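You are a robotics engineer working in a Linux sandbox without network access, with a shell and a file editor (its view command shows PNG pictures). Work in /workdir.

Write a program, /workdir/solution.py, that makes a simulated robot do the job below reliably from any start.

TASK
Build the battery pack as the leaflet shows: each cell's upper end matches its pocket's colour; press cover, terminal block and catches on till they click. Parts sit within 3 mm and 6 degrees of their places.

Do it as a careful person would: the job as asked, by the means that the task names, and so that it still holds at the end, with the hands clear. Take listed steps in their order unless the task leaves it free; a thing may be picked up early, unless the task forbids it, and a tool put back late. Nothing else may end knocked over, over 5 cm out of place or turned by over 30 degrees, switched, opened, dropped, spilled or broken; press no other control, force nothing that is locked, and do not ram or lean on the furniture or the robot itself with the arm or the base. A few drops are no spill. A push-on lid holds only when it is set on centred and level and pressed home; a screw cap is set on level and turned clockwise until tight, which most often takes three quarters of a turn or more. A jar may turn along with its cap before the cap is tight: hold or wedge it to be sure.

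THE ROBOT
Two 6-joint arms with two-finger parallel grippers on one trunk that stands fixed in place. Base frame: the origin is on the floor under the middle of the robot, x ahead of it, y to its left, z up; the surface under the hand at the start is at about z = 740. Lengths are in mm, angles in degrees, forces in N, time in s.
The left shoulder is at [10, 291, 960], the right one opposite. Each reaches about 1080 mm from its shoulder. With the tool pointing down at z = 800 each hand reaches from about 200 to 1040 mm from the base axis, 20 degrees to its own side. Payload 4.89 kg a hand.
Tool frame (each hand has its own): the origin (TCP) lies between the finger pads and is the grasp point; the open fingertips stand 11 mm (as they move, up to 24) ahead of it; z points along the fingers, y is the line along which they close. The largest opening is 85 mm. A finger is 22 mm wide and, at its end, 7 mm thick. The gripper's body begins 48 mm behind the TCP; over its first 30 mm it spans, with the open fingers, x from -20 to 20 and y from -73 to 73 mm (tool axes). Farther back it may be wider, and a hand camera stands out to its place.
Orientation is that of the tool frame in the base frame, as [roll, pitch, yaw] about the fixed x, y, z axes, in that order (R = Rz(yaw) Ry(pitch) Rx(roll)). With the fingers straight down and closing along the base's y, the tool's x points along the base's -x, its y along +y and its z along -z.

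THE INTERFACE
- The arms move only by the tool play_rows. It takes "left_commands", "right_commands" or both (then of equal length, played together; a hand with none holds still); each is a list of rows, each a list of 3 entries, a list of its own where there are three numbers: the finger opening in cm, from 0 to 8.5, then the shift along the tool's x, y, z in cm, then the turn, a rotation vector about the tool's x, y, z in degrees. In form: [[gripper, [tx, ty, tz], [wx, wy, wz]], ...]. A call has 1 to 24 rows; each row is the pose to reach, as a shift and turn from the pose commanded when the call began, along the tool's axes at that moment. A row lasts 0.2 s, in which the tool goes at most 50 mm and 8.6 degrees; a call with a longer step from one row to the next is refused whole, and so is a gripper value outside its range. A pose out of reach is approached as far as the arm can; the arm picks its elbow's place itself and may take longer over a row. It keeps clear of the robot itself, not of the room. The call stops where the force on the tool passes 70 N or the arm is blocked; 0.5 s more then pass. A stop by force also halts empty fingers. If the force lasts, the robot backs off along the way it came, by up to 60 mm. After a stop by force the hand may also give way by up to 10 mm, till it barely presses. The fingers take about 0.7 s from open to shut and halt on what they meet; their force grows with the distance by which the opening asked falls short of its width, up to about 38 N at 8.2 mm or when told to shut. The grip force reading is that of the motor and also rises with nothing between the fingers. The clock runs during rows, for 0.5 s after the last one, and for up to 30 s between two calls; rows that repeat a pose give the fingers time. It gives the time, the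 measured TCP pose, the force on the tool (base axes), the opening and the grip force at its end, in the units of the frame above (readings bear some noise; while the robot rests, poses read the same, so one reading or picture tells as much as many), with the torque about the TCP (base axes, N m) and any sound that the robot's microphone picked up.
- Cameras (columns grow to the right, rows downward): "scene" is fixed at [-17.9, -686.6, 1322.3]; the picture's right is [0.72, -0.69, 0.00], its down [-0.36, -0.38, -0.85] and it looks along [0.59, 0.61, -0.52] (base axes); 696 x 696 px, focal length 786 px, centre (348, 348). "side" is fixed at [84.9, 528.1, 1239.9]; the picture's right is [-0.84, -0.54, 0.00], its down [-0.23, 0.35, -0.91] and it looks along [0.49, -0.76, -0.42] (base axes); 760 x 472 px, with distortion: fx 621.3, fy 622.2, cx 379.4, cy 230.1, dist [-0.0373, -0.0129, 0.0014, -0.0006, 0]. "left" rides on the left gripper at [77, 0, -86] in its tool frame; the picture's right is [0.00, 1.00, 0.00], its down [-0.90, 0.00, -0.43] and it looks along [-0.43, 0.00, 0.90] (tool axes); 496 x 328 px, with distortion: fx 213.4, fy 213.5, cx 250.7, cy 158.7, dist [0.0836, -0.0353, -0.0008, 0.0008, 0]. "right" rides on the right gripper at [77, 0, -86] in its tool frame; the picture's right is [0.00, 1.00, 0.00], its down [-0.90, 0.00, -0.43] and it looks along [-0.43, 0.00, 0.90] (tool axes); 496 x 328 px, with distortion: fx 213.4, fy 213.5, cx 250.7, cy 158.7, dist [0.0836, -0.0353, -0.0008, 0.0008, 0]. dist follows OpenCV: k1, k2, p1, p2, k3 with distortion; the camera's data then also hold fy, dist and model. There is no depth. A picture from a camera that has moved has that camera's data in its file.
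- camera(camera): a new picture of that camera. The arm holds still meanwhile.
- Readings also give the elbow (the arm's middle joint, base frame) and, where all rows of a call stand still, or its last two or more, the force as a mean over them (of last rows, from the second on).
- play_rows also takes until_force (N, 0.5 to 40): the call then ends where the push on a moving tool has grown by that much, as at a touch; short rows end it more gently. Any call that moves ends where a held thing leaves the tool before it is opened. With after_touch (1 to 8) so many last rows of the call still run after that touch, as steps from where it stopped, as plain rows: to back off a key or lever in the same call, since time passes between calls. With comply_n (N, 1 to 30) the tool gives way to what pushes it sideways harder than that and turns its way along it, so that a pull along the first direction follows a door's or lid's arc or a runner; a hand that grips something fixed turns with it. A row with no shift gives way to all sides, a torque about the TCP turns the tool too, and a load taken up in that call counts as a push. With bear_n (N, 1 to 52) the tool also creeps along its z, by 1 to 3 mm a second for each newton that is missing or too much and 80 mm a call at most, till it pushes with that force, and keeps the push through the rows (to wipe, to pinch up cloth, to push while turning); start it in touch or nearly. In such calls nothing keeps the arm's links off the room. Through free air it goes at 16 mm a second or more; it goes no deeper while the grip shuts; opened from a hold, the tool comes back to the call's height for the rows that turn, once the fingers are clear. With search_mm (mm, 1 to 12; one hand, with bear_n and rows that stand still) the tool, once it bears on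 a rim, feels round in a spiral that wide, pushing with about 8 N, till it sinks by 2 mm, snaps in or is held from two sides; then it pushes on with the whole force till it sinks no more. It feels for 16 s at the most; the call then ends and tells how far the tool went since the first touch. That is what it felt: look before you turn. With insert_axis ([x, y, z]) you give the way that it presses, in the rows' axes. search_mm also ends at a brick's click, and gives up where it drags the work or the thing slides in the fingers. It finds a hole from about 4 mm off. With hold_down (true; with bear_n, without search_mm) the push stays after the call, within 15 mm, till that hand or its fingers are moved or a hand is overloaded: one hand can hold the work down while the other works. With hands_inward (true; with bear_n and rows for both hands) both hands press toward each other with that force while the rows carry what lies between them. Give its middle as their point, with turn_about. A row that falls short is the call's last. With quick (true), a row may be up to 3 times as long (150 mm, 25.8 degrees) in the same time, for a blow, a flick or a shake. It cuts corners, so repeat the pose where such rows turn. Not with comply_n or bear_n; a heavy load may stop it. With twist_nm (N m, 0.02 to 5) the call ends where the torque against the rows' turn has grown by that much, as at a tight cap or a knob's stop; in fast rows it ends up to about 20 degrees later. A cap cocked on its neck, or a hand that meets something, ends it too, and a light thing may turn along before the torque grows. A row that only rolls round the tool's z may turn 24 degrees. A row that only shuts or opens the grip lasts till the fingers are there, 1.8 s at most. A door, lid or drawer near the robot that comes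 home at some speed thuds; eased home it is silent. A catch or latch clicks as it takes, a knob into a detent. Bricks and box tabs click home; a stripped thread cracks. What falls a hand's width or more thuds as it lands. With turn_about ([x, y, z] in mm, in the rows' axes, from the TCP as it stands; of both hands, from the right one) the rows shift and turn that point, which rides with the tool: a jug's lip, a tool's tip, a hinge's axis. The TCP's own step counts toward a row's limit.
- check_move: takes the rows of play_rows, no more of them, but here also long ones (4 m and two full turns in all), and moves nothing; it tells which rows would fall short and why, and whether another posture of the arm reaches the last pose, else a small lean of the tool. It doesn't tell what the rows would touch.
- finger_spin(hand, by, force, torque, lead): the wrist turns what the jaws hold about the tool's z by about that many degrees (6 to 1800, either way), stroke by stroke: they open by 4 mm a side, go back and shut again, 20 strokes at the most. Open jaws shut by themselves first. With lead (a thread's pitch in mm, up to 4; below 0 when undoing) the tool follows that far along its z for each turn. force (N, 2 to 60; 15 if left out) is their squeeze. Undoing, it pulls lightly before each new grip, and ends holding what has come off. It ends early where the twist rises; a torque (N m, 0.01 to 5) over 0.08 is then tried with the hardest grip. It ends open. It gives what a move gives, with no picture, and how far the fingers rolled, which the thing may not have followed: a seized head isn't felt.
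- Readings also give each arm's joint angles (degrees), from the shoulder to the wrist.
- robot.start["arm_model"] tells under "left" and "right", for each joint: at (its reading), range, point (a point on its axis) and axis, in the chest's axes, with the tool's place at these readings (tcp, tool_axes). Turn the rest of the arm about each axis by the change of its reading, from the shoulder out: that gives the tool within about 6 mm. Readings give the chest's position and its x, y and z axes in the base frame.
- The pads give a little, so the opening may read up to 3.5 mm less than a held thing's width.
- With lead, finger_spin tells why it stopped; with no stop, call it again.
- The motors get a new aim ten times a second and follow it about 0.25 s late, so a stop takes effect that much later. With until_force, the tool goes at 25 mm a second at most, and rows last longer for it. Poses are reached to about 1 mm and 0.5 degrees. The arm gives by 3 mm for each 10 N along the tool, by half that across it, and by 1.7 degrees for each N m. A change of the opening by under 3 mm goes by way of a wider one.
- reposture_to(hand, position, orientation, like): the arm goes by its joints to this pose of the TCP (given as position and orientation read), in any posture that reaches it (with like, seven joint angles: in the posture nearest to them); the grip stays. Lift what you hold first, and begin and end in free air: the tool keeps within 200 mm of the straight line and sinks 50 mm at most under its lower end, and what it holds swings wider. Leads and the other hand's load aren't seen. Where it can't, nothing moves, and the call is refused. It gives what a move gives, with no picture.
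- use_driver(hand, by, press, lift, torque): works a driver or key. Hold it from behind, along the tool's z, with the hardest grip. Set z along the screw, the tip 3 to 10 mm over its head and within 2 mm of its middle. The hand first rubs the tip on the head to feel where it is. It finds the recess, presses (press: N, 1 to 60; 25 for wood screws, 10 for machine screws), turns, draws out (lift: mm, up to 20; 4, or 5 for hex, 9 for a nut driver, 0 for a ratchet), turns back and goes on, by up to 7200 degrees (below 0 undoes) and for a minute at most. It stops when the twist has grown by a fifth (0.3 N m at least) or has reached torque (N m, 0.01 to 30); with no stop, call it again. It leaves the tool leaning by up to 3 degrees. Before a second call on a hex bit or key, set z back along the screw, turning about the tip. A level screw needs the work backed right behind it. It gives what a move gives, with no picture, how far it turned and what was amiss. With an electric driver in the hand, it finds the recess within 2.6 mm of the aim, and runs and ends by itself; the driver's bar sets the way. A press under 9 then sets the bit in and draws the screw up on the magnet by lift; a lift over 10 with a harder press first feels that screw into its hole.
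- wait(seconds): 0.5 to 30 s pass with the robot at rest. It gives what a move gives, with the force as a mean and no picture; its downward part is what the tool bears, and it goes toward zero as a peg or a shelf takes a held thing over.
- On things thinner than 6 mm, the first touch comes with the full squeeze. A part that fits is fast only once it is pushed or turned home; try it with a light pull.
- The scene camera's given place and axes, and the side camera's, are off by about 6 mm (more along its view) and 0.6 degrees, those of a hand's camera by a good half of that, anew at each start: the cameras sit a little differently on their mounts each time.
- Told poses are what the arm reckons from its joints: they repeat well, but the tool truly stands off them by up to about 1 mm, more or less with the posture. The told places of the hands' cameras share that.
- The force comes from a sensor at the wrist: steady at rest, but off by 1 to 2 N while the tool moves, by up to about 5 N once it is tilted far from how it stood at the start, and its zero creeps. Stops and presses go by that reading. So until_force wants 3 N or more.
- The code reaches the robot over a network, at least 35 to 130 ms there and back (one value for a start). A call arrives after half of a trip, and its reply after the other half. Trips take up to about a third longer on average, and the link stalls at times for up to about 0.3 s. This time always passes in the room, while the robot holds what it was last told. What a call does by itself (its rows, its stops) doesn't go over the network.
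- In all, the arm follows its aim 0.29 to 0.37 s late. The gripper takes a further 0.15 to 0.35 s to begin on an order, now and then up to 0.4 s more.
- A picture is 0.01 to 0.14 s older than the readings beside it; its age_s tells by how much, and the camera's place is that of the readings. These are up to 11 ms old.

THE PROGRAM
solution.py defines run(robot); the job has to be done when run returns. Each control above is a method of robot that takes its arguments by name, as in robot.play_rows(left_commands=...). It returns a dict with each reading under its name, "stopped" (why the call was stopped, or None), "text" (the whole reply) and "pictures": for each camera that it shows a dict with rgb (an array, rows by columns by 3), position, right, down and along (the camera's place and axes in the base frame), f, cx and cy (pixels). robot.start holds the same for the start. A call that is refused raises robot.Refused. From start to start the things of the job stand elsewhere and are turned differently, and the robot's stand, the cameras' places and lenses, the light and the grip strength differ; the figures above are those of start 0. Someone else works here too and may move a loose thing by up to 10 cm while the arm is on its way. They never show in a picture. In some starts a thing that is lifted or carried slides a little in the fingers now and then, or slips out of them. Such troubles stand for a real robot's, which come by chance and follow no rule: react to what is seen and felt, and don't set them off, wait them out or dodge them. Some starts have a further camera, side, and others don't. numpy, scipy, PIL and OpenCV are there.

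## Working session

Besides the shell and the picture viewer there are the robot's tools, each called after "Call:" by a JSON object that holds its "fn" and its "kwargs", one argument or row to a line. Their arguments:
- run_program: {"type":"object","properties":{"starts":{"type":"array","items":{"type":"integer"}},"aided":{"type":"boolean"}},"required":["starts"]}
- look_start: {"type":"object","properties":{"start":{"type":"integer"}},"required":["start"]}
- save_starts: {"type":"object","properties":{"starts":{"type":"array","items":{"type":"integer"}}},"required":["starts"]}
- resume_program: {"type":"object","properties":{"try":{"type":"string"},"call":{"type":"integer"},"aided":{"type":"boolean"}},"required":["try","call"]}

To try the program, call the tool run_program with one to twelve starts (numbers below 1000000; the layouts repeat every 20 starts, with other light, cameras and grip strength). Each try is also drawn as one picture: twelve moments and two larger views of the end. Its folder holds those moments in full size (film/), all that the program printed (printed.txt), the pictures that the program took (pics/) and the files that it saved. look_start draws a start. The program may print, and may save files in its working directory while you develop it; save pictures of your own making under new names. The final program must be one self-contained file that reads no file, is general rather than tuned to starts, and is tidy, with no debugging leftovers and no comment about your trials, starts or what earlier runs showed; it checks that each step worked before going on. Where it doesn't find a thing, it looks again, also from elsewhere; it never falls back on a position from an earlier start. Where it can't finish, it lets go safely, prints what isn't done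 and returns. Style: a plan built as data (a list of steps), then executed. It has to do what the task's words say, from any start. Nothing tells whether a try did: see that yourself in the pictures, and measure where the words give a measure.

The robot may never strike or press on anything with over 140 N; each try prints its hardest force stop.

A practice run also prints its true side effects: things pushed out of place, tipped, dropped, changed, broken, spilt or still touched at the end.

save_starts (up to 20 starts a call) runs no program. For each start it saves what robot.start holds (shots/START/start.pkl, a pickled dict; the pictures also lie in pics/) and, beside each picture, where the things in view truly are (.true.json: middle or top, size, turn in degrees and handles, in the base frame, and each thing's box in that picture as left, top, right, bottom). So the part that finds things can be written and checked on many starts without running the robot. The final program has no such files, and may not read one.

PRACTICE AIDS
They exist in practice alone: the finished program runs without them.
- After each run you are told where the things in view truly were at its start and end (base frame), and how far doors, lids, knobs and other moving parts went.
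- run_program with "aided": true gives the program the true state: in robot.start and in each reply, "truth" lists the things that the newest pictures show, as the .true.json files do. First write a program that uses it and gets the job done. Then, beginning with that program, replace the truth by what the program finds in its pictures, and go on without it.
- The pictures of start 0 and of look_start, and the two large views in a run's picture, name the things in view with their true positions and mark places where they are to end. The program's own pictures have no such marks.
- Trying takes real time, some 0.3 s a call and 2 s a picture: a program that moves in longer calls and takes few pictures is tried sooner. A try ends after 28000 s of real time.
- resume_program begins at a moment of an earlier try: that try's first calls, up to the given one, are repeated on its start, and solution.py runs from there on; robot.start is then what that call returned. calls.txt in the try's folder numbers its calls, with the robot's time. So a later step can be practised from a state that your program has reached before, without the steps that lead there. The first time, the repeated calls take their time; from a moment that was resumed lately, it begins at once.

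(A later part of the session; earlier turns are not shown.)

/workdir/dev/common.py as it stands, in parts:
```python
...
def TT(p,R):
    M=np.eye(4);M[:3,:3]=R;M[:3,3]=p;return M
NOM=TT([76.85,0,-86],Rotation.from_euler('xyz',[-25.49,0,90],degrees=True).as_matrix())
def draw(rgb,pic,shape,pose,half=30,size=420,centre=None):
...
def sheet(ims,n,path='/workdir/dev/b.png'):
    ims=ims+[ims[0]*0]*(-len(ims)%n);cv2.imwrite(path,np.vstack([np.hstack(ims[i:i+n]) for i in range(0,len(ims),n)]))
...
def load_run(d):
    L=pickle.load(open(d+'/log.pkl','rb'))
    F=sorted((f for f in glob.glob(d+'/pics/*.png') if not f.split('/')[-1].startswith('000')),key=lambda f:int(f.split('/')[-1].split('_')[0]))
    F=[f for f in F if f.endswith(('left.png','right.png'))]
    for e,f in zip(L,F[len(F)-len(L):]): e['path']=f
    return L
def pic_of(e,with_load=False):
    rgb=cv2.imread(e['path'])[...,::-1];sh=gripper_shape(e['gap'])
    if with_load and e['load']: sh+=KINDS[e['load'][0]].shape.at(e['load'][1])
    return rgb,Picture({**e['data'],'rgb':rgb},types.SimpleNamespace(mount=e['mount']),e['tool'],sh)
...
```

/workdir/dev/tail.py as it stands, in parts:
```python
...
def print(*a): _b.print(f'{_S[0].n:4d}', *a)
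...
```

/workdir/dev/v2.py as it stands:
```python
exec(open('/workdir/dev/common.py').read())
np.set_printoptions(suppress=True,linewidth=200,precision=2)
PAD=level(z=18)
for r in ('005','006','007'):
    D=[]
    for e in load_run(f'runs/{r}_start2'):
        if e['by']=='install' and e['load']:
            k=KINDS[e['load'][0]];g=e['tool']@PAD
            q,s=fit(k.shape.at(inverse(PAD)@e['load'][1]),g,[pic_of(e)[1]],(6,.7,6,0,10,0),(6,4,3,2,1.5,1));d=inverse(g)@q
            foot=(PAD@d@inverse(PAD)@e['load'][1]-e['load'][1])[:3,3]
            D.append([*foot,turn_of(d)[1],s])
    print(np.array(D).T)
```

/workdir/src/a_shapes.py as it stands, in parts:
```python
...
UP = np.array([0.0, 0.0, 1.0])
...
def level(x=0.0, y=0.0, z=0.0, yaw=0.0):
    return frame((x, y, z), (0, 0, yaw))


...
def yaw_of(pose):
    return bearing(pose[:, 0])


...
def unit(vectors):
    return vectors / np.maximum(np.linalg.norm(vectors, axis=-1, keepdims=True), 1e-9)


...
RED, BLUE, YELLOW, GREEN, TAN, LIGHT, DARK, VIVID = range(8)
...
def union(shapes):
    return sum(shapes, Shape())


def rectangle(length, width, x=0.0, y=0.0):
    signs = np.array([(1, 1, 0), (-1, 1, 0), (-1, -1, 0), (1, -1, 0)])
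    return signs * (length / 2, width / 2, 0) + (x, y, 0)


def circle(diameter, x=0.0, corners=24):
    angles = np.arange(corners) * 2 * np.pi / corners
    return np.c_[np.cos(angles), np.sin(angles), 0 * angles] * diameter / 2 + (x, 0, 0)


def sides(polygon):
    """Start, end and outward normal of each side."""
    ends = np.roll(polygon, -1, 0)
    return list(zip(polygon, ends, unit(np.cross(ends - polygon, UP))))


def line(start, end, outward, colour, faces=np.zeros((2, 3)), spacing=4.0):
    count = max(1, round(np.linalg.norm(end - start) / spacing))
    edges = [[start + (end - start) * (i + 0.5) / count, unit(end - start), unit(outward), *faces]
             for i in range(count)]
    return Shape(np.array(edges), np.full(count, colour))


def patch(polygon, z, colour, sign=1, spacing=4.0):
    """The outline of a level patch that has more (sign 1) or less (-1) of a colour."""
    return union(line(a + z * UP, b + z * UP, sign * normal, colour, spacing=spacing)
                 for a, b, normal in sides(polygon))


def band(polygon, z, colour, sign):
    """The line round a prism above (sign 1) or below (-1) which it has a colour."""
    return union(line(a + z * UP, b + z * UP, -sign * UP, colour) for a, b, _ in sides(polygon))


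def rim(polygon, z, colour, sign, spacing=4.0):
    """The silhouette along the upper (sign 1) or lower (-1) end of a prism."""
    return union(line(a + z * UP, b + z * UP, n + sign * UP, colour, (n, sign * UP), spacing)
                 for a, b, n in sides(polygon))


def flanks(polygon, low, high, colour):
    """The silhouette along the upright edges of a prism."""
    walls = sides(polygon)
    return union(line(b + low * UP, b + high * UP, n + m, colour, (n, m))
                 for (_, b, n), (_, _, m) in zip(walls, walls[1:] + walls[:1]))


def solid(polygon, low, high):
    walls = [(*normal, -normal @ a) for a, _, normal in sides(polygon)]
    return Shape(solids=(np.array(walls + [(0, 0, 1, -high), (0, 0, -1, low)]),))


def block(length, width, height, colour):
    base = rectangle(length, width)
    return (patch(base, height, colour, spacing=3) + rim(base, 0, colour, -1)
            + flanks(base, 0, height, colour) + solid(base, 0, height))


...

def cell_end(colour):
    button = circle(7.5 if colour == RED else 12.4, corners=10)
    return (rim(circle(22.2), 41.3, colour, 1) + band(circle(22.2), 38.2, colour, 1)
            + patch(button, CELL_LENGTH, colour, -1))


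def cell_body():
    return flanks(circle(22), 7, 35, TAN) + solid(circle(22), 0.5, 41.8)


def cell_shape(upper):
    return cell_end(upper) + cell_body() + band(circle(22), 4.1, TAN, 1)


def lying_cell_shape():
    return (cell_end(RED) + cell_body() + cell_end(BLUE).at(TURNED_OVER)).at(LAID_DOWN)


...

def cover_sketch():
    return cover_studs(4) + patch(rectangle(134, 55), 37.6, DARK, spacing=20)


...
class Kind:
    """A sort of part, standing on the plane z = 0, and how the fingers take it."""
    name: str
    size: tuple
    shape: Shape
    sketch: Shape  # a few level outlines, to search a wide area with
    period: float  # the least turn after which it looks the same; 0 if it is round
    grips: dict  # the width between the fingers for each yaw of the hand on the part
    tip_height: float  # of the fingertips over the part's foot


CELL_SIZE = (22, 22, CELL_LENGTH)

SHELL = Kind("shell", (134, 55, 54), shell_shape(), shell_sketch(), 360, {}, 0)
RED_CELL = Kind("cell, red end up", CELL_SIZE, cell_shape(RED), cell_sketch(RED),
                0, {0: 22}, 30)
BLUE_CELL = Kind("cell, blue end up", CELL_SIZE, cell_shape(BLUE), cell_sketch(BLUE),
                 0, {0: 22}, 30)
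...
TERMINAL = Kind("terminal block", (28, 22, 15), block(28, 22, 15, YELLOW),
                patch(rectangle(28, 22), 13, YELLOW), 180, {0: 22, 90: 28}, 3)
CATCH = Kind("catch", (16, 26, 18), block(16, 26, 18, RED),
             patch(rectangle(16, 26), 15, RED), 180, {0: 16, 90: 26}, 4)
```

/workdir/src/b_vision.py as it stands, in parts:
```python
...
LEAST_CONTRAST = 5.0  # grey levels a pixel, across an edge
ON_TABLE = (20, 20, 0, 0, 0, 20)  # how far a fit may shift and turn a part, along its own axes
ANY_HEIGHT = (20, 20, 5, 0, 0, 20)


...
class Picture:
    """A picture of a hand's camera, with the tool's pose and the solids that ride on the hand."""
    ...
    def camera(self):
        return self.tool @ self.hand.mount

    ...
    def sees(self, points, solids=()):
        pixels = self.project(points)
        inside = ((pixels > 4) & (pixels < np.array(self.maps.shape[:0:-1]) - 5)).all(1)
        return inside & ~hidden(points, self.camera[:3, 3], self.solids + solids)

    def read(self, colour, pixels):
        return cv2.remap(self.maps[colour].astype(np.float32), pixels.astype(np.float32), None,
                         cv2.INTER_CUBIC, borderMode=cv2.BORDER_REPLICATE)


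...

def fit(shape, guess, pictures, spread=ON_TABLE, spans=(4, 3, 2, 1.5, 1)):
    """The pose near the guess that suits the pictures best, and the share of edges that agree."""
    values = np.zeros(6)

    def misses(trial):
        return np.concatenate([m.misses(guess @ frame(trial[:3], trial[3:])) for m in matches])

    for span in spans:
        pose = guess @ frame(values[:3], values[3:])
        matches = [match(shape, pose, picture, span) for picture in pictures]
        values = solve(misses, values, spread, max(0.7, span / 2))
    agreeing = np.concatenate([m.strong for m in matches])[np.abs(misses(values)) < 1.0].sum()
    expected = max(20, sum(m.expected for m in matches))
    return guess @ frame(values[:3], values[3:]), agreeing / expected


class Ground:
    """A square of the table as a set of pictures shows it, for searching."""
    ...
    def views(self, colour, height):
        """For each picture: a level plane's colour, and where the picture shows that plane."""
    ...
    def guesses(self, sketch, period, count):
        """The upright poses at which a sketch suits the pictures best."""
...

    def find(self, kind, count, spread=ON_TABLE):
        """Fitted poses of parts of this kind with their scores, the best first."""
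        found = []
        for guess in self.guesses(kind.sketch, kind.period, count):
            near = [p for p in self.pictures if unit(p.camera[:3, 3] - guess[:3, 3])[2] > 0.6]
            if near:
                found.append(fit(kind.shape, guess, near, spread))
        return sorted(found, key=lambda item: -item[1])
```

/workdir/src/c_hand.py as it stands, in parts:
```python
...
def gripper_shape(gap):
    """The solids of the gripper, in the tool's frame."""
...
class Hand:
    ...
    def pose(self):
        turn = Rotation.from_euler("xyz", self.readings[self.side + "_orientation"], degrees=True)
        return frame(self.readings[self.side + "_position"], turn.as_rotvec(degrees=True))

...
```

```bash
cd /workdir && python3 - <<'E'
s=open('/workdir/src/a_shapes.py').read()
a=s.index('def cell_end');b=s.index('def lying_cell_shape')
s=s[:a]+'''def cell_end(colour):
    diameter, height = (8.3, 42.4) if colour == RED else (13.7, 43.0)
    return (rim(circle(22.3), 40.6, colour, 1) + band(circle(21.8), 38.3, colour)
            + patch(circle(diameter, corners=12), height, colour, -1))


def cell_body():
    return flanks(circle(22.8), 7, 35, TAN) + solid(circle(21.6), 0.5, 41.5)


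def cell_shape(upper, lower):
    foot = union(line(a, b, UP, lower, (normal - 0.35 * UP, -UP))
                 for a, b, normal in sides(circle(22) + 4.3 * UP))
    return cell_end(upper) + cell_body() + foot


'''+s[b:]
s=s.replace('cell_shape(RED)','cell_shape(RED, BLUE)').replace('cell_shape(BLUE)','cell_shape(BLUE, RED)')
a=s.index('def band');b=s.index('def rim')
s=s[:a]+'''def band(polygon, z, colour):
    """The line round a prism above which it has a colour."""
    return union(line(a + z * UP, b + z * UP, -UP, colour) for a, b, _ in sides(polygon))


'''+s[b:]
open('/workdir/src/a_shapes.py','w').write(s)
s=open('/workdir/src/b_vision.py').read()
s=s.replace("found.append(fit(kind.shape, guess, near, spread))","found.append(fit(kind.shape, guess, near, (*spread[:5], spread[5] * bool(kind.period))))")
open('/workdir/src/b_vision.py','w').write(s)
E
python3 dev/v2.py; python3 dev/t_survey.py runs/004_*/pics.pkl
```

```text
[[-0.97  0.2  -0.15  0.2  -0.37  0.25 -0.78  0.79 -0.45 -0.15  0.09 -1.32]
 [ 0.01  0.08  0.18  0.28  0.21  0.25  0.23  0.31  0.17  0.27  0.45  0.33]
 [ 0.48 -0.34 -0.34  0.84 -0.05  0.53  0.72 -0.93  0.88  1.84 -0.44  0.45]
 [-0.45  0.31 -0.19  1.21 -0.19  1.1  -0.3   0.28  0.19  1.64 -0.26 -0.58]
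 [ 0.85  0.84  0.88  0.9   0.81  0.85  0.78  0.85  0.91  0.95  0.92  0.73]]
[[-1.41  0.53  0.35  0.4  -1.2   0.83 -1.6  -0.7 ]
 [-0.4  -0.36 -0.49 -0.24 -0.23 -0.35 -0.07 -0.34]
 [ 1.31 -0.24 -0.66  0.4   0.37 -1.1   1.23  0.13]
 [-0.73  0.5  -0.3   1.37 -0.32 -0.03 -0.88  0.44]
 [ 0.9   0.9   0.83  0.86  0.95  0.9   0.9   0.93]]
[[-0.63  0.49  0.03  1.27 -1.    0.84 -1.88  0.09 -0.47  0.1   0.19 -1.35]
 [-0.29 -0.3  -0.34 -0.33 -0.27 -0.27 -0.12 -0.3  -0.33 -0.24 -0.07 -0.19]
 [ 0.77 -0.31 -0.91 -0.69  0.11 -0.84  1.34  0.72 -0.07  1.04 -0.39  0.3 ]
 [-0.26  0.41 -0.38  1.23 -0.78  0.37 -0.67  1.13 -0.02  1.35 -0.1  -0.82]
 [ 0.83  0.88  0.83  0.92  0.88  0.9   0.79  0.88  0.9   0.83  0.92  0.75]]
runs/004_start18/pics.pkl 3.4 [(0.76, 3), (0.66, 25), (0.86, 3), (0.51, 53)]
  cell, red  1.4s 6/6 0.64/1.9 0.59/0.7 0.54/1.1 0.39/2.4 0.34/2.0 0.32/2.6 |
  cell, blue 1.3s 4/4 0.66/0.7 0.52/1.9 0.49/0.1 0.49/0.8 |
  cell on it 1.5s 0/0 |
  link plate 1.3s 1/1 0.46/2.4 |
  cover 1.8s 0/1 |
  terminal b 0.7s 1/1 0.42/2.8 | 0.33@206,-315
  catch 0.8s 2/2 0.63/2.1 0.50/1.1 | 0.49@211,398 0.45@299,341 0.35@345,355
runs/004_start24/pics.pkl 3.5 [(0.86, 2), (0.65, 26), (0.88, 1), (0.73, 25), (0.83, 7), (0.63, 28), (0.88, 5), (0.69, 27), (0.79, 5), (0.67, 25), (0.94, 7), (0.75, 30)]
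  cell, red  1.7s 6/6 0.86/0.3 0.82/0.4 0.80/0.8 0.78/0.3 0.76/0.8 0.76/0.6 |
  cell, blue 1.7s 4/4 0.70/0.5 0.70/0.3 0.69/1.0 0.69/0.5 |
  cell on it 1.7s 0/0 |
  link plate 1.3s 1/1 0.95/0.6 | 0.37@336,-370 0.33@433,-411
  cover 1.8s 1/1 0.89/0.5 | 0.37@258,423 0.31@258,386
  terminal b 0.5s 1/1 0.70/0.6 | 0.58@260,-428 0.44@259,-443
  catch 0.7s 2/2 0.90/0.5 0.88/0.5 | 0.53@259,-144 0.31@549,-60
runs/004_start46/pics.pkl 3.6 [(0.82, 1), (0.68, 27), (0.77, 0), (0.62, 27), (0.48, 397), (0.9, 1), (0.53, 52), (0.84, 1), (0.7, 27), (0.48, 49), (0.84, 6), (0.69, 26), (0.67, 26), (0.5, 52)]
  cell, red  1.5s 6/6 0.74/1.1 0.74/1.2 0.71/0.4 0.70/0.5 0.69/0.8 0.65/0.3 | 0.30@794,-210
  cell, blue 1.2s 4/4 0.70/0.8 0.68/1.8 0.62/2.4 0.61/1.7 |
  cell on it 1.5s 0/0 |
  link plate 1.4s 1/1 0.85/0.3 | 0.31@605,-228
  cover 1.8s 1/1 0.70/1.0 |
  terminal b 0.6s 1/1 0.70/1.1 | 0.47@309,-283 0.45@308,-460 0.42@308,-402
  catch 0.8s 2/2 0.73/0.7 0.66/1.2 | 0.39@307,460
runs/004_start8/pics.pkl 3.4 [(0.8, 3), (0.68, 24), (0.82, 2), (0.67, 25), (0.84, 1), (0.69, 26), (0.79, 1), (0.64, 26), (0.91, 2), (0.7, 27)]
  cell, red  1.6s 6/6 0.83/0.2 0.83/0.7 0.79/0.4 0.78/0.6 0.78/0.8 0.75/0.3 | 0.33@1004,-64 0.31@1005,-150
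  cell, blue 1.5s 4/4 0.77/0.2 0.70/0.3 0.68/0.7 0.63/0.9 |
  cell on it 1.6s 0/0 |
  link plate 1.3s 1/1 0.93/0.9 | 0.40@924,-233 0.33@850,-299
  cover 1.7s 1/1 0.97/0.9 |
  terminal b 0.5s 1/1 0.45/3.7 | 0.43@1029,-115
  catch 0.8s 2/2 0.77/0.4 0.76/0.2 | 0.40@730,-90 0.39@738,-40 0.36@766,-71
runs/004_start9/pics.pkl 3.4 [(0.87, 4), (0.7, 25), (0.89, 3), (0.73, 28), (0.53, 455), (0.88, 5), (0.53, 50), (0.87, 5), (0.71, 24), (0.81, 5), (0.69, 30), (0.46, 462), (0.51, 495), (0.93, 5), (0.74, 24)]
  cell, red  1.5s 6/6 0.88/0.6 0.87/0.8 0.82/0.9 0.82/0.4 0.81/0.5 0.81/0.6 | 0.37@1003,-158
  cell, blue 1.3s 4/4 0.72/0.6 0.72/0.5 0.65/0.5 0.64/1.3 | 0.33@999,-149 0.33@974,-242 0.32@993,-188
  cell on it 1.3s 0/0 |
  link plate 1.3s 1/1 0.97/0.4 | 0.36@377,-196 0.33@409,-295
  cover 1.9s 1/1 0.79/1.1 |
  terminal b 0.6s 1/1 0.86/0.4 |
  catch 0.9s 2/2 0.89/0.4 0.86/0.9 | 0.47@258,-100 0.33@453,-72 0.32@477,-38
```

```bash
cd /workdir && cat > dev/v.py <<'E'
exec(open('/workdir/dev/common.py').read())
st,P=pickle.load(open('runs/004_start8/pics.pkl','rb'));H=types.SimpleNamespace(mount=NOM);ims=[]
t=[t for p in P for t in p[3] if t['name']=='terminal block'][0];pose=level(*t['centre'][:2],740,t['yaw']);print(t)
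for p in P:
    pic=Picture(p[1],H,TT(*p[2]),gripper_shape(85))
    if pic.sees(pose[None,:3,3])[0] and unit(pic.camera[:3,3]-pose[:3,3])[2]>.6:
        q,s=fit(TERMINAL.shape,pose,[pic],spans=(8,6,4,3,2,1));print(p[0],s,q[:2,3],yaw_of(q));ims.append(draw(p[1]['rgb'],pic,TERMINAL.shape,q,16,240))
print([(g[:2,3],yaw_of(g)) for g in Ground([Picture(p[1],H,TT(*p[2]),gripper_shape(85)) for p in P],pose[:2,3],60).guesses(TERMINAL.sketch,180,2)])
sheet(ims,8)
E
python3 dev/v.py
```

```text
{'name': 'terminal block', 'centre': [637.0, -291.0, 747.0], 'size': [28.0, 22.0, 15.0], 'yaw': -147.0, 'tilt': 0, 'foot_top_z': [740.0, 755.0]}
left 0.6981132075471698 [ 636.91325221 -297.14725276] -149.20748257732672
left 0.6956521739130435 [ 633.81592735 -295.25390028] -144.3287834450675
right 0.6226415094339622 [ 632.6682734  -291.48315961] -144.723324058843
right 0.5471698113207547 [ 634.23378657 -290.01902873] -150.83254552520143
right 0.6129032258064516 [ 635.81033081 -289.59687321] -142.9737934765486
right 0.8048780487804879 [ 636.00999949 -290.22206915] -146.5394755208205
right 0.5849056603773585 [ 634.24075644 -289.90010919] -145.30402997916528
[(array([ 637., -287.]), 119.99999999999999)]
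```

View /workdir/dev/b.png

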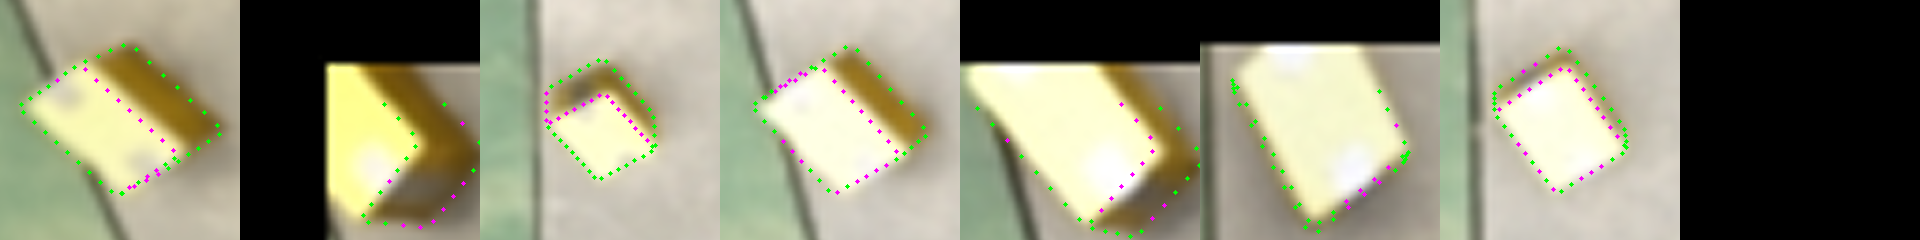

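```bash
cd /workdir && python3 - <<'E'
s=open('/workdir/src/a_shapes.py').read()
s=s.replace('''    return (patch(base, height, colour, spacing=3) + rim(base, 0, colour, -1)
''','''    return (patch(base, height, VIVID) + rim(base, height, colour, 1) + rim(base, 0, colour, -1)
''')
s=s.replace('''def cover_sketch():''','''def block_sketch(length, width, height, colour):
    base = rectangle(length, width)
    return patch(base, height - 3, colour) + patch(base, height, VIVID, spacing=8)


def cover_sketch():''')
s=s.replace("patch(rectangle(28, 22), 13, YELLOW)","block_sketch(28, 22, 15, YELLOW)").replace("patch(rectangle(16, 26), 15, RED)","block_sketch(16, 26, 18, RED)")
s=s.replace('''    tip_height: float  # of the fingertips over the part's foot
''','''    tip_height: float  # of the fingertips over the part's foot

    def freedom(self, height=0.0):
        """How far a fit may shift and turn a standing part, along and about its own axes."""
        return 20, 20, height, 0, 0, 20 if self.period else 0
''')
open('/workdir/src/a_shapes.py','w').write(s)

s=open('/workdir/src/b_vision.py').read()
s=s.replace('''ON_TABLE = (20, 20, 0, 0, 0, 20)  # how far a fit may shift and turn a part, along its own axes
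ANY_HEIGHT = (20, 20, 5, 0, 0, 20)
''','')
s=s.replace("spread=ON_TABLE, spans","spread, spans")
a=s.index('    def find(self, kind')
s=s[:a]+'''    def find(self, kind, count, height=0.0):
        """Fitted poses of parts of this kind with their scores, the best first."""
        found = []
        squarish = kind.period and max(kind.size) < 30
        for guess in self.guesses(kind.sketch, kind.period, count):
            near = [p for p in self.pictures if unit(p.camera[:3, 3] - guess[:3, 3])[2] > 0.6]
            if near:
                fits = [fit(kind.shape, guess @ level(yaw=yaw), near, kind.freedom(height))
                        for yaw in ((0, 90) if squarish else (0,))]
                found.append(max(fits, key=lambda item: item[1]))
        return sorted(found, key=lambda item: -item[1])
'''
open('/workdir/src/b_vision.py','w').write(s)
E
sed -i 's/ANY_HEIGHT/5/' dev/t_survey.py; python3 dev/t_survey.py runs/004_start{8,9,24,46}/pics.pkl | grep -E "term|catch"
```

```text
  terminal b 1.3s 1/1 0.80/1.0 | 0.43@1029,-116
  catch 1.9s 2/2 0.96/0.6 0.96/0.2 | 0.36@747,12 0.36@766,-70 0.34@739,-40
  terminal b 1.1s 1/1 0.90/0.7 | 0.37@261,-378
  catch 1.8s 2/2 0.97/0.3 0.93/0.7 | 0.53@258,-102 0.33@476,-38 0.32@453,-73
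  terminal b 1.0s 1/1 0.78/0.7 | 0.51@260,-428 0.41@260,-448 0.35@264,-385
  catch 1.6s 2/2 0.97/0.5 0.91/0.6 | 0.61@258,444 0.58@259,-140 0.57@258,202
  terminal b 1.2s 1/1 0.73/0.9 | 0.38@308,-282 0.36@307,-404 0.35@307,-456
  catch 1.8s 2/2 0.76/0.9 0.76/1.1 | 0.46@307,465 0.38@306,403 0.33@597,86
```

```bash
cd /workdir && cat > dev/v.py <<'E'
exec(open('/workdir/dev/common.py').read())
ims=[];cl=[]
def both(pics):
    G=Ground(pics,(580,0),480);V=list(G.views(LIGHT,0))
    A=np.array([np.where(s,v,np.nan) for v,s in V]);m=np.nan_to_num(np.nanmedian(A,0))
    V=list(G.views(LIGHT,20))
    g=np.array([np.where(s,np.hypot(*np.gradient(np.log(cv2.GaussianBlur(v,(0,0),1).clip(0)+20))),np.nan) for v,s in V])
    c=cv2.GaussianBlur(np.nan_to_num(np.nanmean(np.clip(g/.03-.5,0,1),0),nan=1),(0,0),3)
    f=lambda a:cv2.cvtColor(np.clip(a,0,255).astype(np.uint8)[::-1,::-1].copy(),cv2.COLOR_GRAY2BGR)
    ims.append(f(m));cl.append(f(c*400))
import warnings;warnings.simplefilter('ignore')
for r in (9,24,18):
    st,P=pickle.load(open(f'runs/004_start{r}/pics.pkl','rb'));H=types.SimpleNamespace(mount=NOM)
    both([Picture(p[1],H,TT(*p[2]),gripper_shape(85)) for p in P])
both([pic_of(e)[1] for e in load_run('runs/007_start2')[:12]])
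sheet(ims+cl,4)
E
python3 dev/v.py
```

```text
(no output)
```

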